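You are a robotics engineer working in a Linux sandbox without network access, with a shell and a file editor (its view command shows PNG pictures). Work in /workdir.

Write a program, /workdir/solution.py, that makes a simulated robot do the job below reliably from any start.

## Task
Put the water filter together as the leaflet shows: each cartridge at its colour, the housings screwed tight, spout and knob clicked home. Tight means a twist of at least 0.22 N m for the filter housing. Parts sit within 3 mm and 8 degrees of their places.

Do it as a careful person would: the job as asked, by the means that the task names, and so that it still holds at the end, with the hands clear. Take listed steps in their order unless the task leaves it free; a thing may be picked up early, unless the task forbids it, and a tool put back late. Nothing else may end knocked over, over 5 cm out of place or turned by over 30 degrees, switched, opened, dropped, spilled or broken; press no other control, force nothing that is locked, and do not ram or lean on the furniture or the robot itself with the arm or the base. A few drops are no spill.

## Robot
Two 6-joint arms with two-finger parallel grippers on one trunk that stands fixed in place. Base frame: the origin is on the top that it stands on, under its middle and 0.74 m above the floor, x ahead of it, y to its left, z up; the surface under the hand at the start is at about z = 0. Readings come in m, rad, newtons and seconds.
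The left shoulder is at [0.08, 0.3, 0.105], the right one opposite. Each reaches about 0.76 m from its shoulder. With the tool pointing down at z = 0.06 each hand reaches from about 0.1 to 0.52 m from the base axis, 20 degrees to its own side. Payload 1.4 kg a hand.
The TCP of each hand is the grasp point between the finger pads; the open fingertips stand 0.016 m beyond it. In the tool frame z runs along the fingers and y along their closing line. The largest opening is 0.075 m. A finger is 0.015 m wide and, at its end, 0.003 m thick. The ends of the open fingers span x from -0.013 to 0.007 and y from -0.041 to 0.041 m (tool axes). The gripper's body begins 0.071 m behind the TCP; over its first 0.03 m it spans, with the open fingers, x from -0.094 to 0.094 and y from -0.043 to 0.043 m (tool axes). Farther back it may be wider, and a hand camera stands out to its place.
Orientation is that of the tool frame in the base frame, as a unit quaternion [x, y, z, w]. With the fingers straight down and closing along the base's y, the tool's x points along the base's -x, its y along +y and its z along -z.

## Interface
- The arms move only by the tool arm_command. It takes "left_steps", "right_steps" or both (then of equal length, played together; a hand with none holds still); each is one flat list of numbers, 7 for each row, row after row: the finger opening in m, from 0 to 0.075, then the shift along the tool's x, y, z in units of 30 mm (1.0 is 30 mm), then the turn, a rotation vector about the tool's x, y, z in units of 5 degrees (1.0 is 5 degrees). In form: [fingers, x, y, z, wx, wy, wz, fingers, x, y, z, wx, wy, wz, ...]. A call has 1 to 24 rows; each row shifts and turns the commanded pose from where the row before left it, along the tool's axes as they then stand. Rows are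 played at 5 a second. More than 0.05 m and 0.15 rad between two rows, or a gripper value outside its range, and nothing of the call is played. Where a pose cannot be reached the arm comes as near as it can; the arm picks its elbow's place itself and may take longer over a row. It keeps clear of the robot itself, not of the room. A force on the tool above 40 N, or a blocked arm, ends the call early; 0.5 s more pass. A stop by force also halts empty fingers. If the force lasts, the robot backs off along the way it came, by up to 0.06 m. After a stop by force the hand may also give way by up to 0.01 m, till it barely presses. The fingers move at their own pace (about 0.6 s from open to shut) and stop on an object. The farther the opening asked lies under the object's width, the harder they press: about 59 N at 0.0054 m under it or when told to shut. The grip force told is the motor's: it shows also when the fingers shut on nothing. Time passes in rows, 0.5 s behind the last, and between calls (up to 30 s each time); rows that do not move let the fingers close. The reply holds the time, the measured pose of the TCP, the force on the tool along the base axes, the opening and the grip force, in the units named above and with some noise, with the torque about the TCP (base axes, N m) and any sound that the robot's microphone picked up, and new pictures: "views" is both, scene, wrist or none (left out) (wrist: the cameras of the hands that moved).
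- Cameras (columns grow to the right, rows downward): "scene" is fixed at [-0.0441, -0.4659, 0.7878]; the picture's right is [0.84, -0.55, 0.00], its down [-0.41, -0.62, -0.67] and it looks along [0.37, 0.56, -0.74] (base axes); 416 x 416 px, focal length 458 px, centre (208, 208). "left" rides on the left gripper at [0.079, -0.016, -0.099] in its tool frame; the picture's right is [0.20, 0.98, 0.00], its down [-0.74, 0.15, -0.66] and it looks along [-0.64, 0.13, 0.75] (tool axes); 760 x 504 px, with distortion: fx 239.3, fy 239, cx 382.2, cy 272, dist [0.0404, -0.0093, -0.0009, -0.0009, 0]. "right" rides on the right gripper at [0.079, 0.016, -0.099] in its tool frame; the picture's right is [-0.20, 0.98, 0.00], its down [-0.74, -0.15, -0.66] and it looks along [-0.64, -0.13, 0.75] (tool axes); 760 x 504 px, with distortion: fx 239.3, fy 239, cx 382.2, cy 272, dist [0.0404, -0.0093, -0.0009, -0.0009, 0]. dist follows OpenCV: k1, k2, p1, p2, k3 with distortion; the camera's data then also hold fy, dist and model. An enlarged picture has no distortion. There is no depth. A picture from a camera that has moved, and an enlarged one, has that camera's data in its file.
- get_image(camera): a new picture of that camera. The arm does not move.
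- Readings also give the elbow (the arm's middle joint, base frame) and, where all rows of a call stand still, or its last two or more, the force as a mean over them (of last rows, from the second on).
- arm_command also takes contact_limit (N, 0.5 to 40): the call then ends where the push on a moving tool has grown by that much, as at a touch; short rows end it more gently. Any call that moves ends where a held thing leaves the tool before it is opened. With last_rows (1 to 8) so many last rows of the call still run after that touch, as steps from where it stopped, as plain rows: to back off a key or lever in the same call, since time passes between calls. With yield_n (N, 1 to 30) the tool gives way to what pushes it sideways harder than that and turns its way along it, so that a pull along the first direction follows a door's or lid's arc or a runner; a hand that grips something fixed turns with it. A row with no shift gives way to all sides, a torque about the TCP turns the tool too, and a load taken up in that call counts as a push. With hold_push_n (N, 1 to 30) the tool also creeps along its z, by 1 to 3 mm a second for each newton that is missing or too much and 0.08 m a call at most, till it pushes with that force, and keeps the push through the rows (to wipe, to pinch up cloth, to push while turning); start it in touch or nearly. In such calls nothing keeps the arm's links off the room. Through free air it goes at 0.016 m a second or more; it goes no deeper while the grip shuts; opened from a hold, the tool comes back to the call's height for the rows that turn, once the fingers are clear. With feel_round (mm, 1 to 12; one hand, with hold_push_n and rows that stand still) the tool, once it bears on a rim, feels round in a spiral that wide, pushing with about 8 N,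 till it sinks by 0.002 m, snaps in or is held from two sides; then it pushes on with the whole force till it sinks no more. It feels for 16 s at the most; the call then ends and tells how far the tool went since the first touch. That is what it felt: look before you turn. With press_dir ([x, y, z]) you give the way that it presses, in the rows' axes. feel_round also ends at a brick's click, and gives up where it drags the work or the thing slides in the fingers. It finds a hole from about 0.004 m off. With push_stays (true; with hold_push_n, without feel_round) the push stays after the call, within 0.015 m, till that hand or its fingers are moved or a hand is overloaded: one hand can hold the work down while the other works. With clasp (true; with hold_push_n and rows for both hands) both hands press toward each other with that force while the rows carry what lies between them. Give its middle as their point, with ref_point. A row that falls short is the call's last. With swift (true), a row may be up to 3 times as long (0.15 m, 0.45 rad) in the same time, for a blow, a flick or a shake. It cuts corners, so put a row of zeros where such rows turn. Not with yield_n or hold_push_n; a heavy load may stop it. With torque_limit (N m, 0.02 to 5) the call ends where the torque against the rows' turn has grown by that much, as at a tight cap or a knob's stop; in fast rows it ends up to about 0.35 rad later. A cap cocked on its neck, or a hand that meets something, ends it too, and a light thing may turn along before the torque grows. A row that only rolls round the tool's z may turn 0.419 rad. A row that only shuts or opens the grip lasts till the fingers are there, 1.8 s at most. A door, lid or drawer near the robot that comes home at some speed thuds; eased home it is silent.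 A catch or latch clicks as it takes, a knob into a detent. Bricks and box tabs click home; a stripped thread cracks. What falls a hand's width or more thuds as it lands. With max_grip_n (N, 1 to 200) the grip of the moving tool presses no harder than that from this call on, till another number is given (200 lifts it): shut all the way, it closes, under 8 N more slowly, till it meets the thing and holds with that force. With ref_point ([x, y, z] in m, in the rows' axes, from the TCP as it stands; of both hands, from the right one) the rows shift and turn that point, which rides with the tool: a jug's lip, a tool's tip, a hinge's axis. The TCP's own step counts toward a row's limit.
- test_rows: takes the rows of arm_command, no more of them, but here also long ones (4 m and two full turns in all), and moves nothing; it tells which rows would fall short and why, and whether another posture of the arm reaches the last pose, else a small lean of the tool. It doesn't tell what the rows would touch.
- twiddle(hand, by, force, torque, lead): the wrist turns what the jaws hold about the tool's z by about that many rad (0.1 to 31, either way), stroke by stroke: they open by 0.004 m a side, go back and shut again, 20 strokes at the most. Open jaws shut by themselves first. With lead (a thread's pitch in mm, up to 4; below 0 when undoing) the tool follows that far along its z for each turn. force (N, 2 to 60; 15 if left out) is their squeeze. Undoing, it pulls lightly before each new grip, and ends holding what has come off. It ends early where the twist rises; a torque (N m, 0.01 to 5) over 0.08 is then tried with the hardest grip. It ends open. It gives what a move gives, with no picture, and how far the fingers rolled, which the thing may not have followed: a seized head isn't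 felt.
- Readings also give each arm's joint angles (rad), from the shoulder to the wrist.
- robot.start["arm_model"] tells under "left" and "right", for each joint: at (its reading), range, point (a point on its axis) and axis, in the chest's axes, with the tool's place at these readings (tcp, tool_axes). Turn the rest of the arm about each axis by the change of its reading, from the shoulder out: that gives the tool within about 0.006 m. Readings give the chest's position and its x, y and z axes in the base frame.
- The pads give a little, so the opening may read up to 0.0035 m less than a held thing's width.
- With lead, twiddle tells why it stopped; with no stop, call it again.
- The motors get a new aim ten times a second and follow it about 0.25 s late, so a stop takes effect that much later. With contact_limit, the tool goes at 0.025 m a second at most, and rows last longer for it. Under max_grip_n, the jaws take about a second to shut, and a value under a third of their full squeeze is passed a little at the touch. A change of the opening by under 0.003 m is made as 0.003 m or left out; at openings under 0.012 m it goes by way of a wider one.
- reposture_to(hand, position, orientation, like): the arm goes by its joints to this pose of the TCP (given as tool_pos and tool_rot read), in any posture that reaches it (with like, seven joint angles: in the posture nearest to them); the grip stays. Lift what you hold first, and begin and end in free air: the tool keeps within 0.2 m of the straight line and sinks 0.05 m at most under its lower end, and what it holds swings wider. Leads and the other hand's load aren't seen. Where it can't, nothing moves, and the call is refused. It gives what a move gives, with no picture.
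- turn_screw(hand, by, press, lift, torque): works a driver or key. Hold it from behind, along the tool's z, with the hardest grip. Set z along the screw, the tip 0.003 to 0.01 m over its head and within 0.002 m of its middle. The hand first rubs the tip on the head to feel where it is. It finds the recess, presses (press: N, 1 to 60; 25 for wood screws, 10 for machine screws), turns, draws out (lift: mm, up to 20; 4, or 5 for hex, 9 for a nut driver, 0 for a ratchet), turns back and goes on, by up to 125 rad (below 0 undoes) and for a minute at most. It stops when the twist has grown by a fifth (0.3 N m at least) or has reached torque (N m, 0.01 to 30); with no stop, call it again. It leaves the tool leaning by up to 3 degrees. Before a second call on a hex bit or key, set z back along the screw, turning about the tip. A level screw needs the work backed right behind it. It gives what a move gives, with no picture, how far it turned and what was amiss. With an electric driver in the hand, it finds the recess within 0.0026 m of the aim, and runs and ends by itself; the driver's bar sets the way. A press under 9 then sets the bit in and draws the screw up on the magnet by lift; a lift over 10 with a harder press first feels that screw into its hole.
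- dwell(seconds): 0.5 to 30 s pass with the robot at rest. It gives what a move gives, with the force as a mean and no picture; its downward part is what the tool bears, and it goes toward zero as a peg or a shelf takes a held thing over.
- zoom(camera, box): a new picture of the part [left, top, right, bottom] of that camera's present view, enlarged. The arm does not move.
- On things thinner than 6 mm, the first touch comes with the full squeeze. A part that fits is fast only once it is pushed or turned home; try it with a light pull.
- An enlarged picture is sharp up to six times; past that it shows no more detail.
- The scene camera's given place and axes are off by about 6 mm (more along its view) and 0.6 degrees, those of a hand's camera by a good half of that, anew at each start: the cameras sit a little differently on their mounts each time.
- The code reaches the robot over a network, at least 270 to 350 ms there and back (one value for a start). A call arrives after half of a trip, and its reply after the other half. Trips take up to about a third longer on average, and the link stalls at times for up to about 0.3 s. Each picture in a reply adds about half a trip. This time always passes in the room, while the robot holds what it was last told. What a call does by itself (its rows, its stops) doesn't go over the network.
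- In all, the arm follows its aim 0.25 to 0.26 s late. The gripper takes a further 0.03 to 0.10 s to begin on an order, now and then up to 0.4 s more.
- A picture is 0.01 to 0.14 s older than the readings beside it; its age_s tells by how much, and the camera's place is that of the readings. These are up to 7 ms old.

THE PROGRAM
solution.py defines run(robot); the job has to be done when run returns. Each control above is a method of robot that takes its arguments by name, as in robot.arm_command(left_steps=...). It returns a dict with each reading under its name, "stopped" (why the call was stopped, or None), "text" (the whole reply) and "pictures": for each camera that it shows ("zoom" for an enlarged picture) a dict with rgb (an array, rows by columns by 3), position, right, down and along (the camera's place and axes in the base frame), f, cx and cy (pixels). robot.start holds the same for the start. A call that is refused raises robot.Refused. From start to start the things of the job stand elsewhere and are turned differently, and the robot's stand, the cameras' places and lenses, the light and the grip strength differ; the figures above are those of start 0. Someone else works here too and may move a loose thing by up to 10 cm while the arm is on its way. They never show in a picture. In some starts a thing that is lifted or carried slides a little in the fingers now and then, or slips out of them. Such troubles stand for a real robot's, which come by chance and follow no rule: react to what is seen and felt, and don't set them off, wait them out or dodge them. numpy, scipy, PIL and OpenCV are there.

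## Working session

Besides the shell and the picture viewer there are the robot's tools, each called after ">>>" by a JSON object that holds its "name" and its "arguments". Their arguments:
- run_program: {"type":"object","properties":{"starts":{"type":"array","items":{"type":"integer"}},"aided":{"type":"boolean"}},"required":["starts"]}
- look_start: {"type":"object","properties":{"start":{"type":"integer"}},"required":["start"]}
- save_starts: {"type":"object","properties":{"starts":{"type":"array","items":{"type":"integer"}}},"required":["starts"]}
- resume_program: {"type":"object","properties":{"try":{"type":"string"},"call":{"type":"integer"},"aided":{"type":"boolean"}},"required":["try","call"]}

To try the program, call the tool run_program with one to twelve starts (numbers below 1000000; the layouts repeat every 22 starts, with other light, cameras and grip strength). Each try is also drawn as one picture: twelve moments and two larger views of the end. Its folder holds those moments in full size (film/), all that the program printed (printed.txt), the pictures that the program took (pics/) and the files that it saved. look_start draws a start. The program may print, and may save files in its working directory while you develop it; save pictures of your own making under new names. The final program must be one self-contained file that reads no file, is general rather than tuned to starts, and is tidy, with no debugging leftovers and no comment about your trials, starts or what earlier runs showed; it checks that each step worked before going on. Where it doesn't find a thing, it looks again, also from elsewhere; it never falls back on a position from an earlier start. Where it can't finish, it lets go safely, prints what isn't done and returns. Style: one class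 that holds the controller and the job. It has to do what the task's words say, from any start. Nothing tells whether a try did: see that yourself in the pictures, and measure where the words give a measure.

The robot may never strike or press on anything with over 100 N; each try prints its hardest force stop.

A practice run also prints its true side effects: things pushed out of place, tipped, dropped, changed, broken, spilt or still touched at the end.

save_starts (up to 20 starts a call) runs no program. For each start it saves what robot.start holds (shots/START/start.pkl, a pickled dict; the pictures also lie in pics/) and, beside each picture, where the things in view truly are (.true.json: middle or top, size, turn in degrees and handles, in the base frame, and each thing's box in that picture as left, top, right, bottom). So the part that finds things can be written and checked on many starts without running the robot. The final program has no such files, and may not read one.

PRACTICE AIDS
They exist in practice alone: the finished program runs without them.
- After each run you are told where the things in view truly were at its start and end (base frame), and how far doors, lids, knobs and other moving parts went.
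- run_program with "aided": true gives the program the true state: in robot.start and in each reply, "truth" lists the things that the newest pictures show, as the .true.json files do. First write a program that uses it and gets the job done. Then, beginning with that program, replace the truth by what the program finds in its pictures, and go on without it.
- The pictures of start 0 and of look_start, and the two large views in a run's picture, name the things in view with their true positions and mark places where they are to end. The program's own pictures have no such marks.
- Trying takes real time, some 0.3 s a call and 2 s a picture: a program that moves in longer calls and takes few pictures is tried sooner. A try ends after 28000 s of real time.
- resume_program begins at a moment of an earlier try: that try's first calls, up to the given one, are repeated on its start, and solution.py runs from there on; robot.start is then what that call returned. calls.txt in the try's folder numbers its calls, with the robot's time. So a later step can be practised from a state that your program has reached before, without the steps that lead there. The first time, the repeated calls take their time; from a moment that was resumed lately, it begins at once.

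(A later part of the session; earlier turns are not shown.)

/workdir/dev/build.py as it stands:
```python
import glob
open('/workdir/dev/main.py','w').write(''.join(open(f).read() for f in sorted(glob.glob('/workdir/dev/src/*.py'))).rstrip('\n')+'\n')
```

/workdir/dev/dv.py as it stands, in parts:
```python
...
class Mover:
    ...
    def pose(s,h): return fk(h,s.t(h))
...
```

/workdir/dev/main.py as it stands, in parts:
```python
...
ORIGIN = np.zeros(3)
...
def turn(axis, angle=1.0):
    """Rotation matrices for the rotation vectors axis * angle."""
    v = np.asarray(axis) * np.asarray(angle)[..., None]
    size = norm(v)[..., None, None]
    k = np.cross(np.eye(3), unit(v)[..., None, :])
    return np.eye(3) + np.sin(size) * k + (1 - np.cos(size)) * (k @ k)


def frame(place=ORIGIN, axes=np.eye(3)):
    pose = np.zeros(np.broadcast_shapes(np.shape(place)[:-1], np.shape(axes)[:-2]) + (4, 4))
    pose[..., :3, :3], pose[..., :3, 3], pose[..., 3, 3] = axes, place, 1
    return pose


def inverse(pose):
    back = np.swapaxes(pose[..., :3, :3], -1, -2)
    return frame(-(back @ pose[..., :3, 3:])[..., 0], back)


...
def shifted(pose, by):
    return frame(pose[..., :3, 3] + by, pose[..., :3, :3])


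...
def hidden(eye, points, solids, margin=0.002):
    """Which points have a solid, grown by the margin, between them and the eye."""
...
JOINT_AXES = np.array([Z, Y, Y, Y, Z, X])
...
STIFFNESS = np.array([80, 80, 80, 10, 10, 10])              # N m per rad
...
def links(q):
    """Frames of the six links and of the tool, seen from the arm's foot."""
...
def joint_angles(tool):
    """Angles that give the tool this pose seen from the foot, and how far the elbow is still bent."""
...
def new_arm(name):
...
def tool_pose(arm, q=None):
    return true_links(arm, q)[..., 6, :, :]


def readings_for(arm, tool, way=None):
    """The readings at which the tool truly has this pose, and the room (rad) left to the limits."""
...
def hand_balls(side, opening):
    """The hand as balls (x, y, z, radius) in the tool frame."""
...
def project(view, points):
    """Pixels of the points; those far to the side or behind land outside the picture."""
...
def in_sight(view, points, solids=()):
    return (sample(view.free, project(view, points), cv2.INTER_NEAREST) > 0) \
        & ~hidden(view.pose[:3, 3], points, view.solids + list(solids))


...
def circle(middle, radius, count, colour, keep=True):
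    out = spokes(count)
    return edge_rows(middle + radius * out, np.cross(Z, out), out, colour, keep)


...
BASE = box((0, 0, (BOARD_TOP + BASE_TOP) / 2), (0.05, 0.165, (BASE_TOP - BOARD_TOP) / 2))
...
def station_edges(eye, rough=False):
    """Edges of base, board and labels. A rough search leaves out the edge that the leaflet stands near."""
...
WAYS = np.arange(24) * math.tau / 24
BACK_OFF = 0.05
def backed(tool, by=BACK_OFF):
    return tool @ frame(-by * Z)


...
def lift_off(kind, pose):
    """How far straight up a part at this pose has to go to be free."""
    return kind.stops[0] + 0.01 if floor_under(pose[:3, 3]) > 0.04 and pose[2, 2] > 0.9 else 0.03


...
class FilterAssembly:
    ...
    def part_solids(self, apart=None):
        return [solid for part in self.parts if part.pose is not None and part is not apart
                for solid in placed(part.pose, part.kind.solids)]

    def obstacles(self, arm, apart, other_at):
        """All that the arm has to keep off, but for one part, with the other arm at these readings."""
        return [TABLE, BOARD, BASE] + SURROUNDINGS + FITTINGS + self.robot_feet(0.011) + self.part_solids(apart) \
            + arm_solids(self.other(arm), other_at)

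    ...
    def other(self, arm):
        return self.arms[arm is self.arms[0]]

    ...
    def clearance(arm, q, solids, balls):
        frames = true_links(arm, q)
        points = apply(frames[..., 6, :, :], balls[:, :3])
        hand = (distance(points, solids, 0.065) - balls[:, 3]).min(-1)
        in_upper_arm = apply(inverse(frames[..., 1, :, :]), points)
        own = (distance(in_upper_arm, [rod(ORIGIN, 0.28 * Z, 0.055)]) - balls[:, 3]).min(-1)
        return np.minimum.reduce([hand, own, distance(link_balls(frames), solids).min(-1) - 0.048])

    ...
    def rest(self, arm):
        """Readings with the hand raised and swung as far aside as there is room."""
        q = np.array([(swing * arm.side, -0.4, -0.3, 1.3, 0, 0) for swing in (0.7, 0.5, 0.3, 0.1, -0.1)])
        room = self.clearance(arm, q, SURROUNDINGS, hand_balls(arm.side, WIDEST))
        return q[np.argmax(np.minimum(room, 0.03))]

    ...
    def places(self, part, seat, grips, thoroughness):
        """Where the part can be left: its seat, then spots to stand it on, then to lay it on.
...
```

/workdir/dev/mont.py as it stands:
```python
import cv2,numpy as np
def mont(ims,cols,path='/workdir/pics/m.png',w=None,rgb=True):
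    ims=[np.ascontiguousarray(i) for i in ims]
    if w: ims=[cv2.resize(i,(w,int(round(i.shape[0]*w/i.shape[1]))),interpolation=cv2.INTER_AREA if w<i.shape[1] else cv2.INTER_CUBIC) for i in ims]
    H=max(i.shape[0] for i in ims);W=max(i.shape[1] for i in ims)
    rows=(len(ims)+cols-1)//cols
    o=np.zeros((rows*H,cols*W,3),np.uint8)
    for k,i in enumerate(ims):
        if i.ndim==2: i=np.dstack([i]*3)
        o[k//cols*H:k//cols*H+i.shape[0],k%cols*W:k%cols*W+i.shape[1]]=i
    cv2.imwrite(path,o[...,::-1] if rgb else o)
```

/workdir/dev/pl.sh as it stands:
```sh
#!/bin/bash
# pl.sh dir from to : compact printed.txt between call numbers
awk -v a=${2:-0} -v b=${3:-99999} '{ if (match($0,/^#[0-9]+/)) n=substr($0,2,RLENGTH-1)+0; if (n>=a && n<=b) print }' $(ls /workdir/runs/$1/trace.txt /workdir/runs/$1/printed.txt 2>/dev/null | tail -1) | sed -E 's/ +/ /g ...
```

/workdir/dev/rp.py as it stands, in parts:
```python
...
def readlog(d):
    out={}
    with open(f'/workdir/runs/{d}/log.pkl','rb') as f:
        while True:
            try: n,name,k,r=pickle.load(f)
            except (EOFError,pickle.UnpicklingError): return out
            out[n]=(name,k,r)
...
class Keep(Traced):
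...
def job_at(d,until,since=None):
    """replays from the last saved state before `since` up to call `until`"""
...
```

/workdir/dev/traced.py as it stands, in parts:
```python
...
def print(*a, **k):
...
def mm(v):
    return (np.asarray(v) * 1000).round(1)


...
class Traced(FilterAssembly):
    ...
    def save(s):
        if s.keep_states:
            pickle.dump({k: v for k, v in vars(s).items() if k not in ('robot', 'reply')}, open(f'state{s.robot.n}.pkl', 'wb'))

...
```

```bash
cd /workdir/dev; cat > z3.py <<'EOF'
from rp import *
np.set_printoptions(precision=1,suppress=True,linewidth=200)
d=sys.argv[1];log=readlog(d)
def told(r,h): return frame(r[f'{h}_tool_pos'],Rotation.from_quat(r[f'{h}_tool_rot']).as_matrix())
A={h:new_arm(h) for h in('left','right')}
C={h:told(log[0][2],h) for h in A}
rows=[]
for n in sorted(log):
    name,k,r=log[n]
    if name=='get_image':continue
    for h in A:
        if f'{h}_steps' in k:
            for row in np.reshape(k[f'{h}_steps'],(-1,7)):
                C[h]=C[h]@frame(row[1:4]*0.03,turn(row[4:]*math.radians(5)))
    if r.get('stopped'): print('stop at',n);break
    for h in A:
        q=joint_angles(inverse(A[h].told_foot)@told(r,h))[0];a=joint_angles(inverse(A[h].told_foot)@C[h])[0]
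        fr=links(q);ax=(fr[:6,:3,:3]@JOINT_AXES[:,:,None])[...,0]
        J=np.hstack([np.cross(ax,fr[6,:3,3]-fr[:6,:3,3]),ax])
        tau=J@np.r_[r[f'{h}_force'],r[f'{h}_ft_torque']]
        rows.append((n,h=='left',f'{h}_steps' in k,r[f'{h}_finger_force'],*(a-q),*tau))
R=np.array(rows,float)
for hl in(1,0):
  for mv in (1,0):
    S=R[(R[:,1]==hl)&(R[:,2]==mv)]
    print('left' if hl else 'right','moving' if mv else 'idle',len(S))
    for j in range(6):
        x,y=S[:,10+j],S[:,4+j]
        p=np.polyfit(y,x,1);res=y+x/STIFFNESS[j]
        print('  j',j,'slope %.1f'%p[0],'lag sd %.1f'%(y.std()*1000),'res mean %.1f sd %.1f'%(res.mean()*1000,res.std()*1000))
EOF
python z3.py 035_start8
```

```text
left moving 441
  j 0 slope -11.9 lag sd 6.5 res mean 8.7 sd 6.4
  j 1 slope -25.5 lag sd 12.1 res mean 0.5 sd 10.9
  j 2 slope -50.1 lag sd 11.5 res mean 5.9 sd 9.2
  j 3 slope 12.5 lag sd 11.0 res mean 0.4 sd 55.2
  j 4 slope -7.3 lag sd 14.1 res mean -8.8 sd 14.8
  j 5 slope -8.2 lag sd 10.7 res mean 6.6 sd 8.1
left idle 85
  j 0 slope -3.1 lag sd 3.9 res mean -3.0 sd 4.2
  j 1 slope -30.3 lag sd 3.1 res mean -3.0 sd 3.7
  j 2 slope 3.4 lag sd 10.9 res mean 22.4 sd 12.3
  j 3 slope 16.6 lag sd 8.5 res mean -10.3 sd 29.4
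  j 4 slope 6.7 lag sd 2.7 res mean -4.9 sd 11.0
  j 5 slope -5.0 lag sd 4.9 res mean -5.3 sd 4.2
right moving 84
  j 0 slope -33.4 lag sd 4.5 res mean -0.2 sd 5.1
  j 1 slope -63.3 lag sd 20.1 res mean 0.9 sd 10.9
  j 2 slope -71.3 lag sd 22.0 res mean -2.6 sd 7.5
  j 3 slope -6.8 lag sd 29.0 res mean 0.1 sd 65.1
  j 4 slope -10.0 lag sd 21.9 res mean 3.1 sd 15.2
  j 5 slope -10.4 lag sd 5.1 res mean -0.3 sd 6.9
right idle 442
  j 0 slope -2.7 lag sd 1.3 res mean 2.3 sd 2.0
  j 1 slope -15.0 lag sd 1.0 res mean -2.1 sd 2.5
  j 2 slope -3.7 lag sd 7.0 res mean 2.7 sd 7.1
  j 3 slope -2.8 lag sd 7.8 res mean -3.0 sd 15.1
  j 4 slope 5.7 lag sd 1.9 res mean 0.8 sd 9.2
  j 5 slope -3.2 lag sd 2.0 res mean -3.5 sd 3.5
```

```bash
cd /workdir/dev; cat > z4.py <<'EOF'
from rp import *
np.set_printoptions(precision=0,suppress=True,linewidth=200)
d=sys.argv[1];log=readlog(d);n0,n1=map(int,sys.argv[2:4]);h=sys.argv[4]
def told(r,h): return frame(r[f'{h}_tool_pos'],Rotation.from_quat(r[f'{h}_tool_rot']).as_matrix())
A={h:new_arm(h) for h in('left','right')}
C=told(log[0][2],h);C2=C.copy()
for n in sorted(log):
    name,k,r=log[n]
    if name=='get_image':continue
    if f'{h}_steps' in k:
        for row in np.reshape(k[f'{h}_steps'],(-1,7)):
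            C=C@frame(row[1:4]*0.03,turn(row[4:]*math.radians(5)));C2=C2@frame(row[1:4]*0.03,turn(row[4:]*math.radians(5)))
    if r.get('stopped'):
        C2=told(r,h)
        if f'{h}_steps' in k: C=told(r,h)
    if n0<=n<=n1:
        q=joint_angles(inverse(A[h].told_foot)@told(r,h))[0];a,a2=(joint_angles(inverse(A[h].told_foot)@c)[0] for c in(C,C2))
        print(n,name[:5],len(k.get(f'{h}_steps',[]))//7,'q',q*1000,'lag',(a-q)*1000,'lag2',(a2-q)*1000,r[f'{h}_force'],r[f'{h}_ft_torque'],r[f'{h}_opening'],r.get('stopped') or '')
EOF
python z4.py 035_start1 511 545 left | sed -E 's/\.([] ])/\1/g; s/ +/ /g' | cut -c1-200;  python z4.py 035_start1 254 290 left | sed -E 's/\.([] ])/\1/g; s/ +/ /g' | cut -c1-200 | head -14
```

```text
511 arm_c 17 q [ -810 86 -1 1312 284 -1017] lag [-21 25 -16 3 13 -30] lag2 [-22 9 4 2 11 -26] [-0.9, 1.6, -2.4] [-0.05, 0.01, -0.06] 0.0673 
512 arm_c 2 q [ -812 85 -1 1311 280 -1018] lag [-21 14 3 -7 3 -29] lag2 [-22 -2 22 -7 1 -25] [0.3, -0.4, 1.0] [0.03, -0.01, 0.0] 0.0673 
513 arm_c 2 q [ -812 86 -1 1311 283 -1017] lag [-20 8 3 -8 14 -31] lag2 [-21 -8 22 -8 12 -27] [0.6, 0.2, -0.1] [-0.01, 0.02, -0.04] 0.0673 
514 arm_c 2 q [ -814 86 -2 1311 285 -1020] lag [-19 4 4 -8 1 -28] lag2 [-20 -11 23 -8 -1 -24] [2.7, -1.3, 1.4] [0.0, 0.05, -0.03] 0.0673 
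515 arm_c 2 q [ -804 86 -2 1310 279 -1017] lag [-16 4 4 -7 4 -25] lag2 [-17 -12 23 -7 2 -20] [0.3, -1.8, -0.7] [-0.04, -0.01, 0.01] 0.0673 
516 arm_c 2 q [ -811 85 -1 1311 285 -1021] lag [-23 5 4 -0 11 -27] lag2 [-24 -11 22 -0 9 -22] [1.7, -1.4, 1.5] [-0.02, 0.0, 0.0] 0.0673 
517 arm_c 4 q [ -812 83 1 1309 288 -1022] lag [-21 7 1 2 8 -25] lag2 [-22 -8 20 2 6 -21] [3.2, -2.0, 2.3] [0.14, 0.12, 0.0] 0.0528 
518 arm_c 17 q [-774 68 24 1182 -305 815] lag [0 0 0 0 0 0] lag2 [0 0 0 0 0 0] [-2.7, 1.9, -2.8] [-0.02, 0.0, -0.01] 0.038 stopped in row 15 (left hand): the held thing left the tool; the commanded po
519 dwell 0 q [-774 67 25 1165 -326 814] lag [ 0 2 -1 18 21 0] lag2 [ 0 2 -1 18 21 0] [-0.7, -1.0, 0.6] [-0.02, 0.01, 0.02] 0.0162 
520 arm_c 2 q [-773 67 25 1185 -299 818] lag [-0 2 -1 -3 -6 -3] lag2 [-0 2 -1 -3 -6 -3] [0.3, 0.3, -0.8] [-0.04, -0.02, -0.02] 0.0667 
521 arm_c 18 q [ -813 90 6 1334 294 -1018] lag [ -4 9 -12 0 15 -10] lag2 [ -4 9 -12 0 15 -10] [-1.3, 1.9, -1.3] [-0.09, 0.04, -0.05] 0.0667 
522 arm_c 2 q [ -807 87 6 1330 293 -1021] lag [ -1 -11 -14 -11 0 -7] lag2 [ -1 -11 -14 -11 0 -7] [-1.5, -0.1, -2.1] [-0.06, 0.04, 0.0] 0.0667 
523 arm_c 2 q [ -811 81 3 1328 295 -1021] lag [ -3 -6 -11 -14 -2 5] lag2 [ -3 -6 -11 -14 -2 5] [0.4, -0.9, -1.7] [-0.04, 0.08, 0.03] 0.0667 
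524 arm_c 2 q [ -809 81 5 1321 295 -1016] lag [ -4 15 -0 -11 -2 -0] lag2 [ -4 15 -0 -11 -2 -0] [-0.1, -0.7, 1.3] [-0.03, 0.08, 0.01] 0.0667 
525 arm_c 2 q [ -811 88 3 1320 297 -1023] lag [ -3 9 -10 -12 -4 -4] lag2 [ -3 9 -10 -12 -4 -4] [-1.4, 2.7, -1.9] [-0.01, 0.02, -0.05] 0.0667 
526 arm_c 2 q [ -810 87 4 1319 298 -1022] lag [ -2 -11 -6 -11 -5 5] lag2 [ -2 -11 -6 -11 -5 5] [0.6, 0.3, -1.3] [-0.02, -0.01, 0.02] 0.0667 
527 arm_c 4 q [ -811 84 6 1303 299 -1020] lag [-1 -9 -8 4 -6 4] lag2 [-1 -9 -8 4 -6 4] [-0.5, 0.6, 0.1] [-0.3, -0.21, -0.03] 0.0531 
528 arm_c 2 q [ -808 79 13 1297 298 -1017] lag [ 4 -6 -2 11 -8 24] lag2 [ 4 -6 -2 11 -8 24] [0.2, -5.4, 0.1] [0.81, 0.15, 0.29] 0.0531 
529 arm_c 2 q [ -808 82 10 1300 297 -1015] lag [ 5 4 -10 9 -11 45] lag2 [ 5 4 -10 9 -11 45] [-1.8, -2.1, -0.5] [0.39, 0.02, 0.39] 0.0531 
530 arm_c 2 q [ -806 80 11 1296 292 -1006] lag [ 3 -12 11 -9 -10 59] lag2 [ 3 -12 11 -9 -10 59] [1.0, -6.6, 4.2] [0.55, 0.23, 0.6] 0.0531 
531 arm_c 3 q [ -807 82 9 1298 293 -1008] lag [ 1 -0 1 9 17 -1] lag2 [ 1 -0 1 9 17 -1] [-0.3, -0.6, 0.0] [-0.22, 0.02, -0.1] 0.0531 
532 arm_c 2 q [ -805 80 11 1306 311 -1006] lag [-1 1 -1 1 0 -3] lag2 [-1 1 -1 1 0 -3] [0.6, -0.3, -0.1] [-0.1, 0.01, -0.02] 0.067 
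533 arm_c 4 q [ -811 90 0 1329 311 -1019] lag [-6 6 -7 -7 -6 -7] lag2 [-6 6 -7 -7 -6 -7] [-1.2, 2.1, -1.6] [0.0, -0.03, -0.04] 0.067 
534 arm_c 8 q [ -847 104 -146 1471 317 -1063] lag [ -3 4 -10 -8 -20 3] lag2 [ -3 4 -10 -8 -20 3] [-2.3, 3.1, -2.6] [0.04, -0.06, -0.01] 0.067 
538 arm_c 18 q [ 695 -410 -339 1305 20 13] lag [ 2 -5 11 -15 -12 -5] lag2 [ 2 -5 11 -15 -12 -5] [1.1, -0.4, -1.9] [-0.02, 0.09, 0.04] 0.067 
539 arm_c 0 q [ 694 -408 -355 1308 20 13] lag [ 4 -7 26 -18 -13 -4] lag2 [ 4 -7 26 -18 -13 -4] [-0.6, -0.4, -2.4] [-0.02, 0.01, 0.0] 0.067 
541 arm_c 0 q [ 694 -407 -356 1309 20 13] lag [ 4 -8 27 -18 -13 -4] lag2 [ 4 -8 27 -18 -13 -4] [0.3, -0.6, -2.5] [-0.02, 0.01, 0.01] 0.067 
542 arm_c 0 q [ 696 -410 -352 1305 18 14] lag [ 2 -5 23 -15 -10 -6] lag2 [ 2 -5 23 -15 -10 -6] [-0.6, -0.3, -2.4] [-0.01, 0.02, -0.02] 0.067 
543 arm_c 0 q [ 696 -410 -353 1306 18 14] lag [ 2 -5 24 -15 -10 -6] lag2 [ 2 -5 24 -15 -10 -6] [-0.1, 0.5, -2.3] [-0.01, -0.01, 0.02] 0.067 
544 arm_c 0 q [ 696 -410 -353 1306 18 14] lag [ 2 -6 25 -16 -10 -6] lag2 [ 2 -6 25 -16 -10 -6] [-1.2, -0.2, -1.5] [0.0, 0.02, -0.01] 0.067 
545 arm_c 0 q [ 696 -410 -353 1306 18 14] lag [ 2 -6 25 -16 -10 -6] lag2 [ 2 -6 25 -16 -10 -6] [-0.7, -0.4, -2.8] [-0.03, 0.03, -0.01] 0.067 
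254 arm_c 0 q [ 706 -406 -311 1304 1 0] lag [-24 -5 4 -1 24 -19] lag2 [-24 -5 4 -1 24 -19] [0.6, -1.5, -0.3] [0.05, -0.05, 0.01] 0.0512 
255 arm_c 0 q [ 709 -405 -314 1306 -1 2] lag [-26 -7 7 -2 26 -20] lag2 [-26 -7 7 -2 26 -20] [1.1, 0.5, -1.4] [0.03, -0.04, 0.02] 0.0512 
256 arm_c 0 q [ 706 -405 -314 1305 4 1] lag [-23 -6 7 -2 21 -19] lag2 [0 0 0 0 0 0] [0.8, 0.3, 0.0] [0.02, -0.01, -0.02] 0.0512 stopped in row 19 (right hand): the held thing left the tool; the comman
257 dwell 0 q [ 708 -404 -315 1306 0 1] lag [-25 -7 8 -3 25 -20] lag2 [-2 -0 1 -1 3 -0] [0.0, -0.1, 0.5] [-0.01, 0.05, -0.01] 0.0512 
258 arm_c 0 q [ 708 -404 -315 1306 0 1] lag [-25 -7 8 -3 25 -20] lag2 [-2 -0 1 -1 3 -0] [0.3, -0.6, -0.7] [0.01, -0.04, -0.02] 0.0512 
259 arm_c 0 q [ 708 -404 -315 1306 -0 1] lag [-26 -7 8 -3 25 -20] lag2 [-3 -1 1 -1 4 -1] [0.3, 0.2, -0.2] [0.0, 0.02, 0.02] 0.0512 
260 arm_c 0 q [ 708 -404 -316 1307 -0 1] lag [-26 -7 9 -3 25 -20] lag2 [-3 -1 2 -1 4 -1] [0.2, -0.3, 1.0] [0.02, -0.01, -0.03] 0.0512 
261 arm_c 18 q [ 319 -575 128 1419 -682 -725] lag [-30 -10 22 -25 5 -43] lag2 [ -0 -1 11 7 -13 -2] [0.7, 1.5, 1.9] [0.1, -0.03, 0.06] 0.0512 
263 arm_c 10 q [ 17 -235 -22 1378 -400 -1348] lag [-14 10 -9 -19 15 -23] lag2 [-2 8 -9 -6 9 -5] [-2.1, 1.6, -2.5] [-0.05, 0.07, -0.03] 0.0512 
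265 arm_c 11 q [ -668 -475 344 1405 43 -1376] lag [-7 10 -2 -0 12 -7] lag2 [-0 -2 3 11 7 6] [2.1, -1.5, 2.8] [-0.02, 0.04, -0.01] 0.0512 
267 arm_c 19 q [ 706 -383 -311 1308 -10 9] lag [-25 -6 6 -18 24 -18] lag2 [ -4 0 -1 -16 4 1] [1.2, -0.8, -1.2] [-0.05, 0.06, 0.04] 0.0512 
268 arm_c 0 q [ 706 -382 -313 1309 -9 7] lag [-26 -7 8 -19 23 -16] lag2 [ -4 -1 1 -17 4 2] [1.0, -1.1, -0.6] [-0.04, 0.05, 0.06] 0.0512 
270 arm_c 0 q [ 707 -382 -315 1310 -10 8] lag [-26 -8 9 -20 24 -17] lag2 [ -5 -1 2 -18 4 2] [0.9, -1.3, -0.7] [0.0, 0.03, 0.04] 0.0512 
273 arm_c 0 q [ 707 -384 -311 1306 -8 8] lag [-26 -5 6 -17 22 -17] lag2 [ -5 1 -1 -15 3 2] [1.0, -1.1, -0.9] [-0.04, 0.05, 0.02] 0.0512 
```

```bash
cd /workdir/dev; cat > z5.py <<'EOF'
from rp import *
d=sys.argv[1];n0,n1=map(int,sys.argv[2:4]);h=sys.argv[4]
on=Keep.note
np.set_printoptions(precision=1,suppress=True,linewidth=200)
def note(s,reply):
    on(s,reply)
    if n0<=s.robot.n<=n1:
        a=s.arms[h=='right'];t=tool_pose(a)
        print(s.robot.n,'tcp',mm(t[:3,3]),'z',mm(t[:3,2]).round(),'hd %.0f'%math.degrees(math.atan2(-t[1,0],-t[0,0])),'w',mm(a.width),reply[h+'_force'],reply[h+'_ft_torque'],'lag',mm(a.aim-a.q).round(),reply.get('stopped') or '')
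Keep.note=note
j=job_at(d,n1,n0)
EOF
python z5.py 035_start1 580 602 left | sed -E 's/\.([] ])/\1/g; s/ +/ /g' | cut -c1-160; python z5.py 035_start1 500 522 left | sed -E 's/\.([] ])/\1/g; s/ +/ /g' | cut -c1-160 | tail -22
```

```text
#578 0s === step 8 blue housing try 2
#579 0s screw left tilt 25 x 105
580 tcp [-41.9 403.5 396 ] z [ 649 549 -526] hd 42 w 67.0 [-0.3, 0.1, -1.0] [-0.02, 0.01, 0.0] lag [ 8 -4 48 -19 -24 -7] 
581 tcp [-41.9 403.5 396 ] z [ 649 549 -526] hd 42 w 67.0 [0.1, 1.3, -1.2] [-0.03, -0.02, 0.01] lag [ 8 -4 48 -19 -24 -7] 
582 tcp [ 97.6 165.3 294.6] z [ 592 119 -797] hd 18 w 67.0 [-2.9, 2.1, -3.7] [-0.07, 0.0, -0.03] lag [1077 -431 92 -85 -348 553] 
583 tcp [-10.1 -36.4 188.9] z [ 441 36 -897] hd 0 w 67.0 [-0.2, 1.4, 0.6] [-0.03, 0.01, -0.02] lag [1743 -666 -11 -98 -422 985] 
#584 1336s look l 148 0.97 
585 tcp [ -2.8 -34 185.9] z [ 439 -21 -898] hd 0 w 66.7 [-4.5, 2.7, 16.3] [-0.36, 0.07, -0.08] lag [-36 61 -86 87 10 -54] 
586 tcp [ -4.2 -34.8 185.6] z [ 439 -29 -898] hd 0 w 66.7 [-6.1, 4.0, 13.0] [-0.42, 0.05, -0.19] lag [ 3 66 34 -58 -11 -10] 
587 tcp [ -4.8 -35.2 185.5] z [ 442 -31 -896] hd -0 w 66.7 [-2.3, 4.6, 13.9] [-0.39, 0.15, -0.17] lag [ 6 70 28 -54 -14 -16] 
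588 tcp [ -4.4 -35 185.5] z [ 444 -31 -896] hd 0 w 66.7 [-3.3, 4.5, 13.5] [-0.4, 0.13, -0.2] lag [ -5 71 27 -52 -6 -17] 
589 tcp [ -3.9 -34.6 185.5] z [ 443 -28 -896] hd 0 w 66.7 [-3.6, 3.7, 14.6] [-0.37, 0.16, -0.15] lag [ -5 69 30 -55 -7 -14] 
590 tcp [ -3.8 -34.6 185.5] z [ 445 -31 -895] hd 0 w 66.7 [-2.7, 4.1, 15.5] [-0.41, 0.18, -0.1] lag [ -5 72 25 -50 -17 -16] 
591 tcp [ -3.3 -41.6 185.3] z [ 445 -52 -894] hd 1 w 49.2 [-3.1, 4.0, 13.1] [-0.29, 0.13, -0.11] lag [ -2 66 29 -31 -5 -6] 
592 tcp [ 6.4 -62.7 187.3] z [ -78 -525 -848] hd -108 w 0.0 [-3.7, -0.7, 7.3] [-0.04, 0.04, 0.02] lag [ -146 57 21 76 768 -1880] 
593 tcp [ 10.2 -67.5 190.6] z [ -57 -540 -840] hd -109 w 67.0 [-0.9, -1.5, 8.9] [0.03, 0.25, 0.05] lag [-0 46 39 79 36 5] 
594 tcp [ 3.7 -52.2 174.9] z [ 455 -64 -888] hd 1 w 67.3 [-1.8, 3.5, 5.4] [-0.29, 0.07, -0.07] lag [ 141 29 26 5 -730 1867] 
#594 1366s stroke 11 8 twist 0.33
595 tcp [ 5.4 -51.4 174.4] z [ 458 -56 -887] hd 2 w 67.3 [0.2, 1.3, 6.5] [-0.26, 0.09, -0.07] lag [-4 38 3 35 -4 6] 
596 tcp [ 5.6 -52.1 174.1] z [ 458 -56 -887] hd 2 w 67.3 [-0.8, 2.8, 8.2] [-0.3, 0.07, -0.05] lag [-4 43 16 44 -0 1] 
597 tcp [ 6.8 -51.7 173.8] z [ 458 -54 -887] hd 2 w 67.3 [-2.6, 2.6, 8.7] [-0.33, 0.06, -0.07] lag [ -7 46 17 49 -11 9] 
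598 tcp [ 6.3 -52.7 173.8] z [ 458 -55 -887] hd 2 w 67.0 [-1.4, 1.3, 9.4] [-0.29, 0.07, -0.04] lag [ 2 48 20 48 -10 11] 
599 tcp [ 6.5 -53.2 173.8] z [ 458 -54 -887] hd 2 w 67.0 [-1.8, 2.5, 10.3] [-0.3, 0.07, -0.03] lag [ -2 46 25 45 -11 10] 
600 tcp [ 11.2 -49.7 181.3] z [ 493 -40 -869] hd 2 w 15.5 [-0.3, 2.0, 13.5] [-0.18, 0.08, -0.04] lag [ -1 56 38 36 -51 9] 
#600 1380s shut 15.5 28.0
Setback: the fingers missed the housing.
#600 1380s === recover
601 tcp [ 11.3 -45.1 181.3] z [ 493 -27 -870] hd 1 w 31.4 [-0.8, 2.1, 13.3] [-0.24, 0.03, -0.03] lag [ -4 58 36 24 -57 -2] 
602 tcp [ 11.2 -43.9 182.1] z [ 480 2 -877] hd 1 w 31.4 [-1.9, 3.6, 7.9] [-0.14, 0.0, -0.02] lag [ -3 27 84 -29 -63 4] 
#602 1384s === step 8 blue housing try 4
504 tcp [ 2 38.1 160.8] z [ 303 78 -950] hd 15 w 53.8 [1.7, -0.5, 0.4] [0.11, 0.09, 0.02] lag [ -8 -3 11 -3 5 -12] 
505 tcp [ 0.8 37.5 159.8] z [ -84 -307 -948] hd -104 w 53.8 [-4.8, 2.4, 0.5] [-0.07, -0.15, 0.05] lag [ -65 -5 8 -2 573 -2108] 
506 tcp [ -0.6 36.3 160 ] z [ -84 -308 -948] hd -105 w 66.7 [-0.8, 0.4, 0.2] [-0.01, 0.0, 0.03] lag [-0 11 -5 3 6 7] 
507 tcp [ 0.7 37.7 160.2] z [ 297 78 -952] hd 15 w 66.7 [-1.2, 2.6, -1.9] [-0.03, -0.01, 0.0] lag [ 54 9 0 -3 -558 2098] 
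#507 1185s stroke 11 9 twist 0.05
508 tcp [ 2 38 161.2] z [ 297 80 -952] hd 15 w 53.5 [0.1, 1.6, -0.1] [-0.21, 0.0, -0.02] lag [ -9 6 0 0 8 -10] 
509 tcp [ 0.8 37.5 160.1] z [ -83 -307 -948] hd -104 w 53.5 [-2.6, 1.6, -0.8] [0.09, 0.01, 0.03] lag [ -65 9 -9 8 572 -2105] 
510 tcp [ 0.2 36.7 159.3] z [ -88 -300 -950] hd -105 w 67.3 [-2.9, 0.9, -1.7] [-0.02, 0.0, 0.01] lag [-1 3 2 -4 3 0] 
511 tcp [ 1.3 37.6 161.3] z [ 302 80 -950] hd 15 w 67.3 [-0.9, 1.6, -2.4] [-0.05, 0.01, -0.06] lag [ 55 9 4 -4 -563 2102] 
#511 1197s stroke 11 9 twist 0.03
512 tcp [ 1.6 37.6 161.4] z [ 300 76 -951] hd 15 w 67.3 [0.3, -0.4, 1.0] [0.03, -0.01, 0.0] lag [ -8 10 -3 5 10 -11] 
513 tcp [ 1.9 38 161.4] z [ 302 79 -950] hd 15 w 67.3 [0.6, 0.2, -0.1] [-0.01, 0.02, -0.04] lag [ -8 -2 15 -6 -6 -13] 
514 tcp [ 1.9 37.5 161.5] z [ 303 79 -950] hd 15 w 67.3 [2.7, -1.3, 1.4] [0.0, 0.05, -0.03] lag [-7 -9 16 -6 4 -9] 
515 tcp [ 3.4 39 161.6] z [ 299 77 -951] hd 15 w 67.3 [0.3, -1.8, -0.7] [-0.04, -0.01, 0.01] lag [-16 -12 16 -5 -1 -12] 
516 tcp [ 1.5 37.3 161.6] z [ 304 79 -949] hd 15 w 67.3 [1.7, -1.4, 1.5] [-0.02, 0.0, 0.0] lag [ 4 -11 15 -6 -9 -1] 
517 tcp [ 2.5 38.2 161.7] z [ 307 80 -948] hd 15 w 52.8 [3.2, -2.0, 2.3] [0.14, 0.12, 0.0] lag [-8 -9 13 4 0 -6] 
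518 tcp [ 0.5 14.9 163.7] z [ -23 -399 -917] hd -92 w 38.0 [-2.7, 1.9, -2.8] [-0.02, 0.0, -0.01] lag [ -46 6 -10 130 593 -1843] stopped in row 15 (left hand): t
519 tcp [ 0.7 9.8 165.2] z [ -26 -424 -906] hd -92 w 16.2 [-0.7, -1.0, 0.6] [-0.02, 0.01, 0.02] lag [ -46 8 -11 148 614 -1842] 
520 tcp [ -0.4 15.5 163.6] z [ -21 -392 -920] hd -92 w 66.7 [0.3, 0.3, -0.8] [-0.04, -0.02, -0.02] lag [ -0 -0 -0 -21 -27 -4] 
521 tcp [ -2.8 43 158.1] z [ 287 109 -952] hd 14 w 66.7 [-1.3, 1.9, -1.3] [-0.09, 0.04, -0.05] lag [ 39 -23 18 -170 -619 1832] 
#521 1218s stroke 11 9 twist 0.33
522 tcp [ 0 44.3 159.1] z [ 290 105 -951] hd 15 w 66.7 [-1.5, -0.1, -2.1] [-0.06, 0.04, 0.0] lag [-10 9 -12 -13 -4 -4] 
```

```bash
cd /workdir/dev; cat > z6.py <<'EOF'
from rp import *
oc=Keep.choose_place
def cp(s,arm,places):
    r=oc(s,arm,places)
    if r is None:
        part=arm.held;kind=part.kind
        print('in hand',inverse(arm.in_hand))
        turns=frame(ORIGIN,turn(Z,WAYS))
        for p in places[:3]:
            tools=p.pose@turns@inverse(arm.in_hand)
            poses=np.stack([shifted(tools, share * lift_off(kind, p.pose) * Z) for share in (0, 0.35, 1)]+[backed(tools, by) for by in (0.018, BACK_OFF)], -3)
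            q,room=readings_for(arm,poses)
            gap=s.clearance(arm,q,s.obstacles(arm,part,s.rest(s.other(arm))),hand_balls(arm.side,kind.width+.016))
            print(p.pose[:3,3],p.value,p.merits.max(1));print(' room',mm(room.min(-1)).round());print(' gap',mm(gap.min(-1)).round(1))
        raise Stop
    return r
Keep.choose_place=cp
j=job_at('035_start9',122,111)
EOF
python z6.py | cut -c1-220; ./pl.sh 035_start5 700 800 | grep -v "look [lr]" | head -70
```

```text
#111 0s === step 2 black seal try 1
#112 0s take black seal [135.  194.9  19. ] ax [   0.   -0. 1000.] left tilt 10 at [-25.   -1.3  14.5]
#115 283s   look l 66 0.88 
        measure black seal n1 good 42 share 0.66 score 0.19/0.52  [134.7 193.4  19.5] ax [   3.   -6. 1000.] moved [-0.2 -1.5  0.5] ERR [-0.3 -1.6  0.5] tilt 0.4/0
#118 291s   shut 5.3 16.6
#120 293s   look l 49 0.84 
        inspect H0 [36, 28, 22] share 0.77 of 43 [134.3 193.8  49.9] ax [ -19.  -12. 1000.] moved [-0.6 -0.   0.4] ERR [ 0.3 -1.2 -0.1] tilt 1.3/2
in hand [[-0.0082 -0.9997 -0.0223 -0.0242]
 [-0.9853  0.0043  0.1709 -0.001 ]
 [-0.1707  0.0234 -0.985   0.0118]
 [ 0.      0.      0.      1.    ]]
[ 0.     -0.044   0.0645] 1.0 [0.7001 0.656 ]
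 room [ -234.  -508.  -778. -1046.  -860.  -601.  -345.   -90.    41.    84.   129.   171.   208.   238.   258.   268.   266.   252.   226.   190.   146.    98.    50.     5.]
 gap [-2.5 -2.5 -2.5 -2.5 -2.5 -2.5 -2.5 -2.5 -2.5 -2.5 -2.5 -2.5 -2.5 -2.5 -2.5 -2.5 -2.5 -2.5 -2.5 -2.5 -2.5 -2.5 -2.5 -2.5]
#703 1584s lower 13.0 [-24.9 -115.6 65.4] ax [-4. 3. 1000.]
#705 1587s press 2.5 [-25.1 -115.4 65.5] ax [-4. 2. 1000.] [-0.5, 2.9, 5.3] 
#711 1595s lower 13.0 [-26. -115.5 65.3] ax [-13. 8. 1000.]
#713 1598s press 2.5 [-25.4 -115.1 65.4] ax [-20. 13. 1000.] [-0.2, 1.4, 5.8] 
#719 1606s lower 13.0 [-25.7 -115.7 65.5] ax [-13. 3. 1000.]
#721 1609s press 2.5 [-25.4 -115.4 65.3] ax [-12. 2. 1000.] [-0.8, 0.9, 5.5] 
#727 1617s lower 13.0 [-25.7 -115.8 65.4] ax [-4. 2. 1000.]
#729 1620s press 2.5 [-25.6 -115.5 65.4] ax [-1. 3. 1000.] [-0.5, -0.2, 5.0] 
#735 1628s lower 13.0 [-25. -115.3 65.2] ax [-1. 3. 1000.]
#737 1631s press 2.5 [-25.2 -115.5 65.2] ax [2. 4. 1000.] [-0.9, 1.3, 5.4] 
#743 1639s lower 13.0 [-24.6 -114.8 65.4] ax [10. 11. 1000.]
#745 1642s press 2.5 [-24.8 -114.8 65.3] ax [4. 15. 1000.] [0.0, 0.3, 5.1] 
#751 1650s lower 13.0 [-24.5 -114.2 65.2] ax [-2. 13. 1000.]
#753 1654s press 2.5 [-25.1 -114.6 65.2] ax [-3. 20. 1000.] [-1.7, 2.1, 6.0] 
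#759 1661s lower 13.0 [-25.9 -114.6 65.5] ax [-11. 14. 1000.]
#761 1665s press 2.5 [-26.2 -114.9 65.5] ax [-12. 16. 1000.] [-1.5, 2.4, 2.7] 
Setback: the knob does not go onto its seat.
#761 1665s === recover
 inspect H0 [20, 16, 11] 1.00 of 21 [-70. -231.7 39. ] ax [3. 4. 1000.] moved [-0.2 0.9 -1. ] ERR [-2. 5.3 6. ] tilt 0.3/1
#764 1674s set down at [-72. -234. 10.] [0. 0. 1.]
#767 1680s lower 8.0 [-71.3 -233.1 17.6] ax [0. -4. 1000.]
#769 1683s press 2.5 [-72.4 -236.3 16.1] ax [-1. 6. 1000.] [-0.2, -1.6, 6.5] 
#772 1689s === step 9 teal knob try 3
#773 1689s take teal knob [-72. -234. 10.] ax [0. 0. 1000.] left tilt 0 at [0. 1. 21.]
 teal knob n1 42 1.00 1.00/1.00 [-70.7 -240.8 10.2] ax [4. 5. 1000.] moved [1.4 -6.7 0.2] ERR [-1.6 0.3 0.2] tilt 0.4/0
#778 1699s shut 25.0 41.5
 inspect H0 [27, 22, 17] 1.00 of 21 [-72. -239. 37.8] ax [7. -6. 1000.] moved [-0.5 1.6 -0.4] ERR [-1.9 0.9 0.8] tilt 0.5/0
 inspect H0 [27, 20, 14] 0.91 of 22 [-25.7 -114.5 74.2] ax [1. 1. 1000.] moved [-0. -0.1 0.1] ERR [-0.7 0.5 1.2] tilt 0.1/0
#786 1720s lower 15.0 [-26.4 -114.7 64.6] ax [-3. 4. 1000.]
 inspect H0 [24, 16, 12] 1.00 of 21 [-25.7 -113.7 64.3] ax [-1. 9. 1000.] moved [-0. 0.2 -0.1] ERR [-0.7 1.4 0.3] tilt 0.5/0
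#789 1725s lower 13.0 [-25. -112.9 61.5] ax [-0. -4. 1000.]
#791 1728s press 2.5 [-26.8 -113. 50.1] ax [4. -4. 1000.] [-1.1, 0.3, 4.4] 
#792 1729s press 7 [-27.2 -112.7 49.7] ax [6. -5. 1000.] [0.5, -0.4, 10.4] 
#793 1731s press 12 [-27.7 -112.6 49.2] ax [6. -7. 1000.] [-0.2, 0.7, 15.6] 
 #794 heard: snap
#794 1732s press 16 [-28.1 -112.8 48.1] ax [8. -7. 1000.] [-0.2, 0.1, 19.3] CLICK
#795 1733s press 19 [-28.2 -110.4 46.1] ax [9. -11. 1000.] [0.4, 0.7, 21.9] CLICK
 teal knob n1 42 1.00 1.00/1.00 [-26.2 -113.7 48.8] ax [-7. 12. 1000.] moved [-0.3 0.4 -0.2] ERR [-1.3 0.4 -0.2] tilt 0.8/0
#799 1740s === step 9 teal knob try 4
#800 1740s === step 10 chrome spout try 1
```

```bash
cd /workdir/dev; ./pl.sh 035_start5 676 704 | head -40
```

```text
#679 1551s lower 13.0 [-23.1 -114.2 65.5] ax [-4. 10. 1000.]
#681 1554s press 2.5 [-25.3 -115.2 65.4] ax [-8. 19. 1000.] [-1.3, 2.8, 4.3] 
#687 1562s lower 13.0 [-25.5 -115.1 65.8] ax [-8. 19. 1000.]
#689 1566s press 2.5 [-25. -115.1 65.6] ax [-10. 22. 1000.] [-1.8, 1.9, 5.2] 
#695 1573s lower 13.0 [-25.1 -115.2 65.5] ax [-9. 9. 1000.]
#697 1576s press 2.5 [-24.8 -115.1 65.6] ax [-12. 11. 1000.] [-0.1, 3.0, 5.0] 
#703 1584s lower 13.0 [-24.9 -115.6 65.4] ax [-4. 3. 1000.]
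```

```bash
cd /workdir/dev; ./pl.sh 035_start5 630 679 | head -50; ./pl.sh 035_start7 615 645 | head -30
```

```text
#632 1464s look l 177 0.87 
 blue housing n1 74 0.91 0.33/0.88 [0.2 -43.9 47.8] ax [2. 1. 1000.] moved [0.3 0.2 -1.7] ERR [0.3 0.2 -2.2] tilt 0.1/0
#632 1464s === step 8 blue housing try 3
#633 1464s === step 9 teal knob try 1
#634 1464s take teal knob [214. -126.4 10. ] ax [-0. -0. 1000.] left tilt 0 at [0.3 1. 21. ]
#636 1473s look l 40 0.74 
 teal knob n1 32 0.76 1.00/1.00 [211.6 -131.4 9.4] ax [5. -2. 1000.] moved [-2.4 -5. -0.6] ERR [-4.4 -4.4 -0.6] tilt 0.3/0
#644 1487s shut 24.3 40.6
#646 1489s look l 44 0.71 
 inspect H0 [22, 17, 13] 1.00 of 20 [213.1 -130.8 35.3] ax [3. -6. 1000.] moved [0.3 0.2 -0.5] ERR [-3.8 -4.9 -0.7] tilt 0.4/0
#650 1509s look l 70 0.89 
 inspect H0 [22, 14, 13] 0.95 of 20 [-24.5 -115.5 75.7] ax [-10. 19. 1000.] moved [-0.2 0. 0.1] ERR [-3.6 3.7 4.7] tilt 1.2/1
#656 1519s lower 15.0 [-25. -114.8 65.4] ax [-2. 7. 1000.]
#657 1519s look l 70 0.88 
 inspect H0 [19, 12, 8] 0.95 of 20 [-24.8 -114.8 65.7] ax [-5. 20. 1000.] moved [-0.1 0.1 0.1] ERR [-3.9 3.4 4.7] tilt 1.2/1
#663 1529s lower 13.0 [-24.9 -115.4 65.4] ax [-8. 12. 1000.]
#665 1532s press 2.5 [-24.3 -115. 65.4] ax [-10. 15. 1000.] [-1.7, 3.2, 5.0] 
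#671 1540s lower 13.0 [-24.2 -115.1 65.4] ax [-0. 10. 1000.]
#673 1543s press 2.5 [-23.9 -115. 65.5] ax [-3. 12. 1000.] [-1.3, 1.5, 4.8] 
#679 1551s lower 13.0 [-23.1 -114.2 65.5] ax [-4. 10. 1000.]
#616 1417s stroke 11 8 twist 0.05
#620 1429s stroke 11 8 twist 0.19
 #623 stopped in row 15 (left hand): the held thing left the tool; the commanded pose is now the measured one
#626 1445s stroke 11 8 twist 0.33
#632 1454s shut 53.1 32.4
 twist 0.36
 twist 0.51
 twist 0.5
 twist 0.51
 twist 0.54
#642 1467s look l 158 0.93 
 blue housing n1 74 0.90 0.60/1.00 [0.2 -43.6 48.2] ax [3. 2. 1000.] moved [0.4 0.5 -1.3] ERR [0.4 0.5 -1.8] tilt 0.2/0
#642 1467s === step 8 blue housing try 3
#643 1467s === step 9 teal knob try 1
#644 1467s take teal knob [170.7 -60.1 10. ] ax [0. 0. 1000.] right tilt 30 at [-2.2 -2.2 20.4]
```

```bash
cd /workdir/dev; sed -n 50,80p rp.py; cat tool.py | head -50; cat > z7.py <<'EOF'
from rp import *
d=sys.argv[1];ns=list(map(int,sys.argv[2:]))
j=job_at(d,max(ns)+1,min(ns))
ims=[]
for n in ns:
    v=j.views[n]
    e=station_edges(v.pose[:3,3]);seen=in_sight(v,e[:,:3],j.part_solids())&((e[:,2]>0.0101)|~hidden(v.pose[:3,3],e[:,:3],[BASE]))
    im=cv2.resize(np.clip(v.image,0,255).astype(np.uint8),None,fx=1.5,fy=1.5,interpolation=cv2.INTER_CUBIC)
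    for p in project(v,e[seen,:3]): cv2.circle(im,tuple(int(x) for x in np.rint((p+.5)*1.5-.5)),1,(255,0,255),-1)
    ims.append(im)
    if hasattr(v,'fit'): print(n,'sd',mm(np.sqrt(np.diag(np.linalg.inv(v.fit.weight+np.eye(6))))))
from PIL import Image
Image.fromarray(np.vstack(ims)).save('/workdir/pics/m.png')
EOF
python z7.py 035_start5 650 657 | tail -3
```

```text
def pe(part,v,pose=None):
    pose=part.pose if pose is None else pose
    return moved(pose,part_edges(part,apply(inverse(pose),v.pose[None,:3,3])[0]))
def crop(im,v,pts,k,pad=40):
    p=(project(v,pts)+.5)*k;lo=np.maximum(p.min(0)-pad*k,0).astype(int);hi=(p.max(0)+pad*k).astype(int);return im[lo[1]:hi[1],lo[0]:hi[0]]
def fitpic(j,f,k=3,vi=0,whole=False):
    v=f.views[vi];e=j.edges_seen(f.part,f.fit.pose,[v])[0][1];im=show(v,e,k,reach=2,rad=10)
    if not whole: im=crop(im,v,apply(f.fit.pose,f.part.kind.skin[:,:3]),k,25).copy()
    cv2.putText(im,f'#{f.n}',(5,20),0,.7,(255,0,0),2);return im

def loadfits(kind=None,pat='*'):
    out=[x for f in sorted(glob.glob(f'/workdir/dev/fits/{pat}.pkl')) for x in pickle.load(open(f,'rb')) if kind in(None,x.kind)]
    for x in out: x.view.image=x.view.image.astype(np.float32);x.kind=KINDS[x.kind]
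    return out
def xpic(x,pose=None,k=3,edges=True):
    pose=x.pose if pose is None else pose;v=x.view;e=pe(x,v,pose);e=e[in_sight(v,e[:,:3],x.hiding)]
    im=crop(show(v,e if edges else None,k,reach=2,rad=12),v,apply(pose,x.kind.skin[:,:3]),k,15).copy();cv2.putText(im,f'{x.d[4:]} {x.n}',(5,20),0,.7,(255,0,0),2);return im
def fitto(im,w,h):
    s=min(w/im.shape[1],h/im.shape[0]);return cv2.resize(im,None,fx=s,fy=s,interpolation=cv2.INTER_AREA if s<1 else cv2.INTER_CUBIC)

def loadmeta(kind=None,pat='*',held=None,where='/workdir/dev/fits/{}.meta'):
    for f in sorted(glob.glob(where.format(pat))):
        with open(f,'rb') as h:
            while True:
                try: x=pickle.load(h)
                except (EOFError,pickle.UnpicklingError): break
                if kind in(None,x.kind) and held in(None,x.held):
                    x.kind=KINDS[x.kind];v=x.view;v.image=cv2.GaussianBlur(cv2.imdecode(v.png,1).astype(np.float32),(0,0),.6);v.free=cv2.imdecode(v.free,0)
                    if not hasattr(x,'d'): x.d=f.split('/')[-2]
                    yield x
"""development helpers"""
import sys,pickle,time,json,copy,glob,os
sys.path.insert(0,'/workdir/dev')
from main import *
from dv import Log,load
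from mont import mont
np.set_printoptions(precision=4,suppress=True,linewidth=170)
def mm(v): return (np.asarray(v)*1000).round(1)
def show(view,edges=None,k=1,col=(255,0,255),im=None,reach=None,rad=8):
    if im is None:
        im=np.clip(view.image,0,255).astype(np.uint8).copy()
        im=cv2.resize(im,None,fx=k,fy=k,interpolation=cv2.INTER_CUBIC)
        fr=cv2.resize(view.free,None,fx=k,fy=k,interpolation=cv2.INTER_NEAREST)
        cv2.drawContours(im,cv2.findContours(fr,cv2.RETR_LIST,cv2.CHAIN_APPROX_SIMPLE)[0],-1,(255,160,0),1)
    if edges is not None and len(edges):
        good=np.zeros(len(edges),bool)
        if reach: off,_,f=trace(view,edges,reach);good=f&(abs(off)<reach/2)
        for p,g in zip(project(view,edges[:,:3]),good):
            if abs(p).max()<3000: cv2.circle(im,tuple(np.rint(((p+.5)*k-.5)*8).astype(int)),rad,(0,255,0) if g else col,-1,cv2.LINE_AA,3)
    return im
class Replay:
    """answers with a given start and pictures"""
    Refused=KeyError
    def __init__(s,start): s.start=start
    def get_image(s,camera): return s.start
def shot(i):
    r=pickle.load(open(f'/workdir/shots/{i}/start.pkl','rb'));T={}
    for c in ('scene','left','right'):
        for t in json.load(open(f'/workdir/shots/{i}/pics/000_{c}.true.json'))['things']: T[(t['name'],tuple(t['centre']))]=t
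    return r,list(T.values())
def dump(job,path):
    r=job.robot;job.robot=None
    try: pickle.dump(job,open(path,'wb'))
    finally: job.robot=r
def restore(robot,path):
    j=pickle.load(open(path,'rb'));j.robot=robot;j.note(robot.start);return relink(j)
def plate(v,o,ex,ey,ur,vr,res,step=5,gain=1.0):
    """rectified picture, u to the right and v up, in mm from o, with a grid"""
    us=np.arange(ur[0],ur[1],res);vs=np.arange(vr[1],vr[0],-res)
    P=np.asarray(o)+(us[None,:,None]*ex+vs[:,None,None]*ey)/1000
    im=np.clip(sample(v.image,project(v,P))*gain,0,255).astype(np.uint8).copy();ov=im.copy()
    for u in range(int(math.ceil(ur[0]/step))*step,int(ur[1]),step):
        x=int(round((u-ur[0])/res));cv2.line(ov,(x,0),(x,im.shape[0]),(255,0,0) if u%(2*step)==0 else (255,255,0),1)
    for w in range(int(math.ceil(vr[0]/step))*step,int(vr[1]),step):
        y=int(round((vr[1]-w)/res));cv2.line(ov,(0,y),(im.shape[1],y),(255,0,0) if w%(2*step)==0 else (255,255,0),1)
    im=cv2.addWeighted(im,.7,ov,.3,0)
    for u in range(int(math.ceil(ur[0]/step/2))*step*2,int(ur[1]),2*step): cv2.putText(im,str(u),(int((u-ur[0])/res)+2,12),0,.4,(255,0,255),1)
    for w in range(int(math.ceil(vr[0]/step/2))*step*2,int(vr[1]),2*step): cv2.putText(im,str(w),(2,int((vr[1]-w)/res)-2),0,.4,(255,0,255),1)
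    return im
def side(v,c,ur,vr,res,**k):
#658 1523s   lower 13.0 [ -24.9 -114.9   65.7] ax [  -8.   10. 1000.]
650 sd [0.4 0.5 0.5 2.6 2.5 1.5]
657 sd [0.5 0.4 0.5 2.5 3.1 1.5]
```

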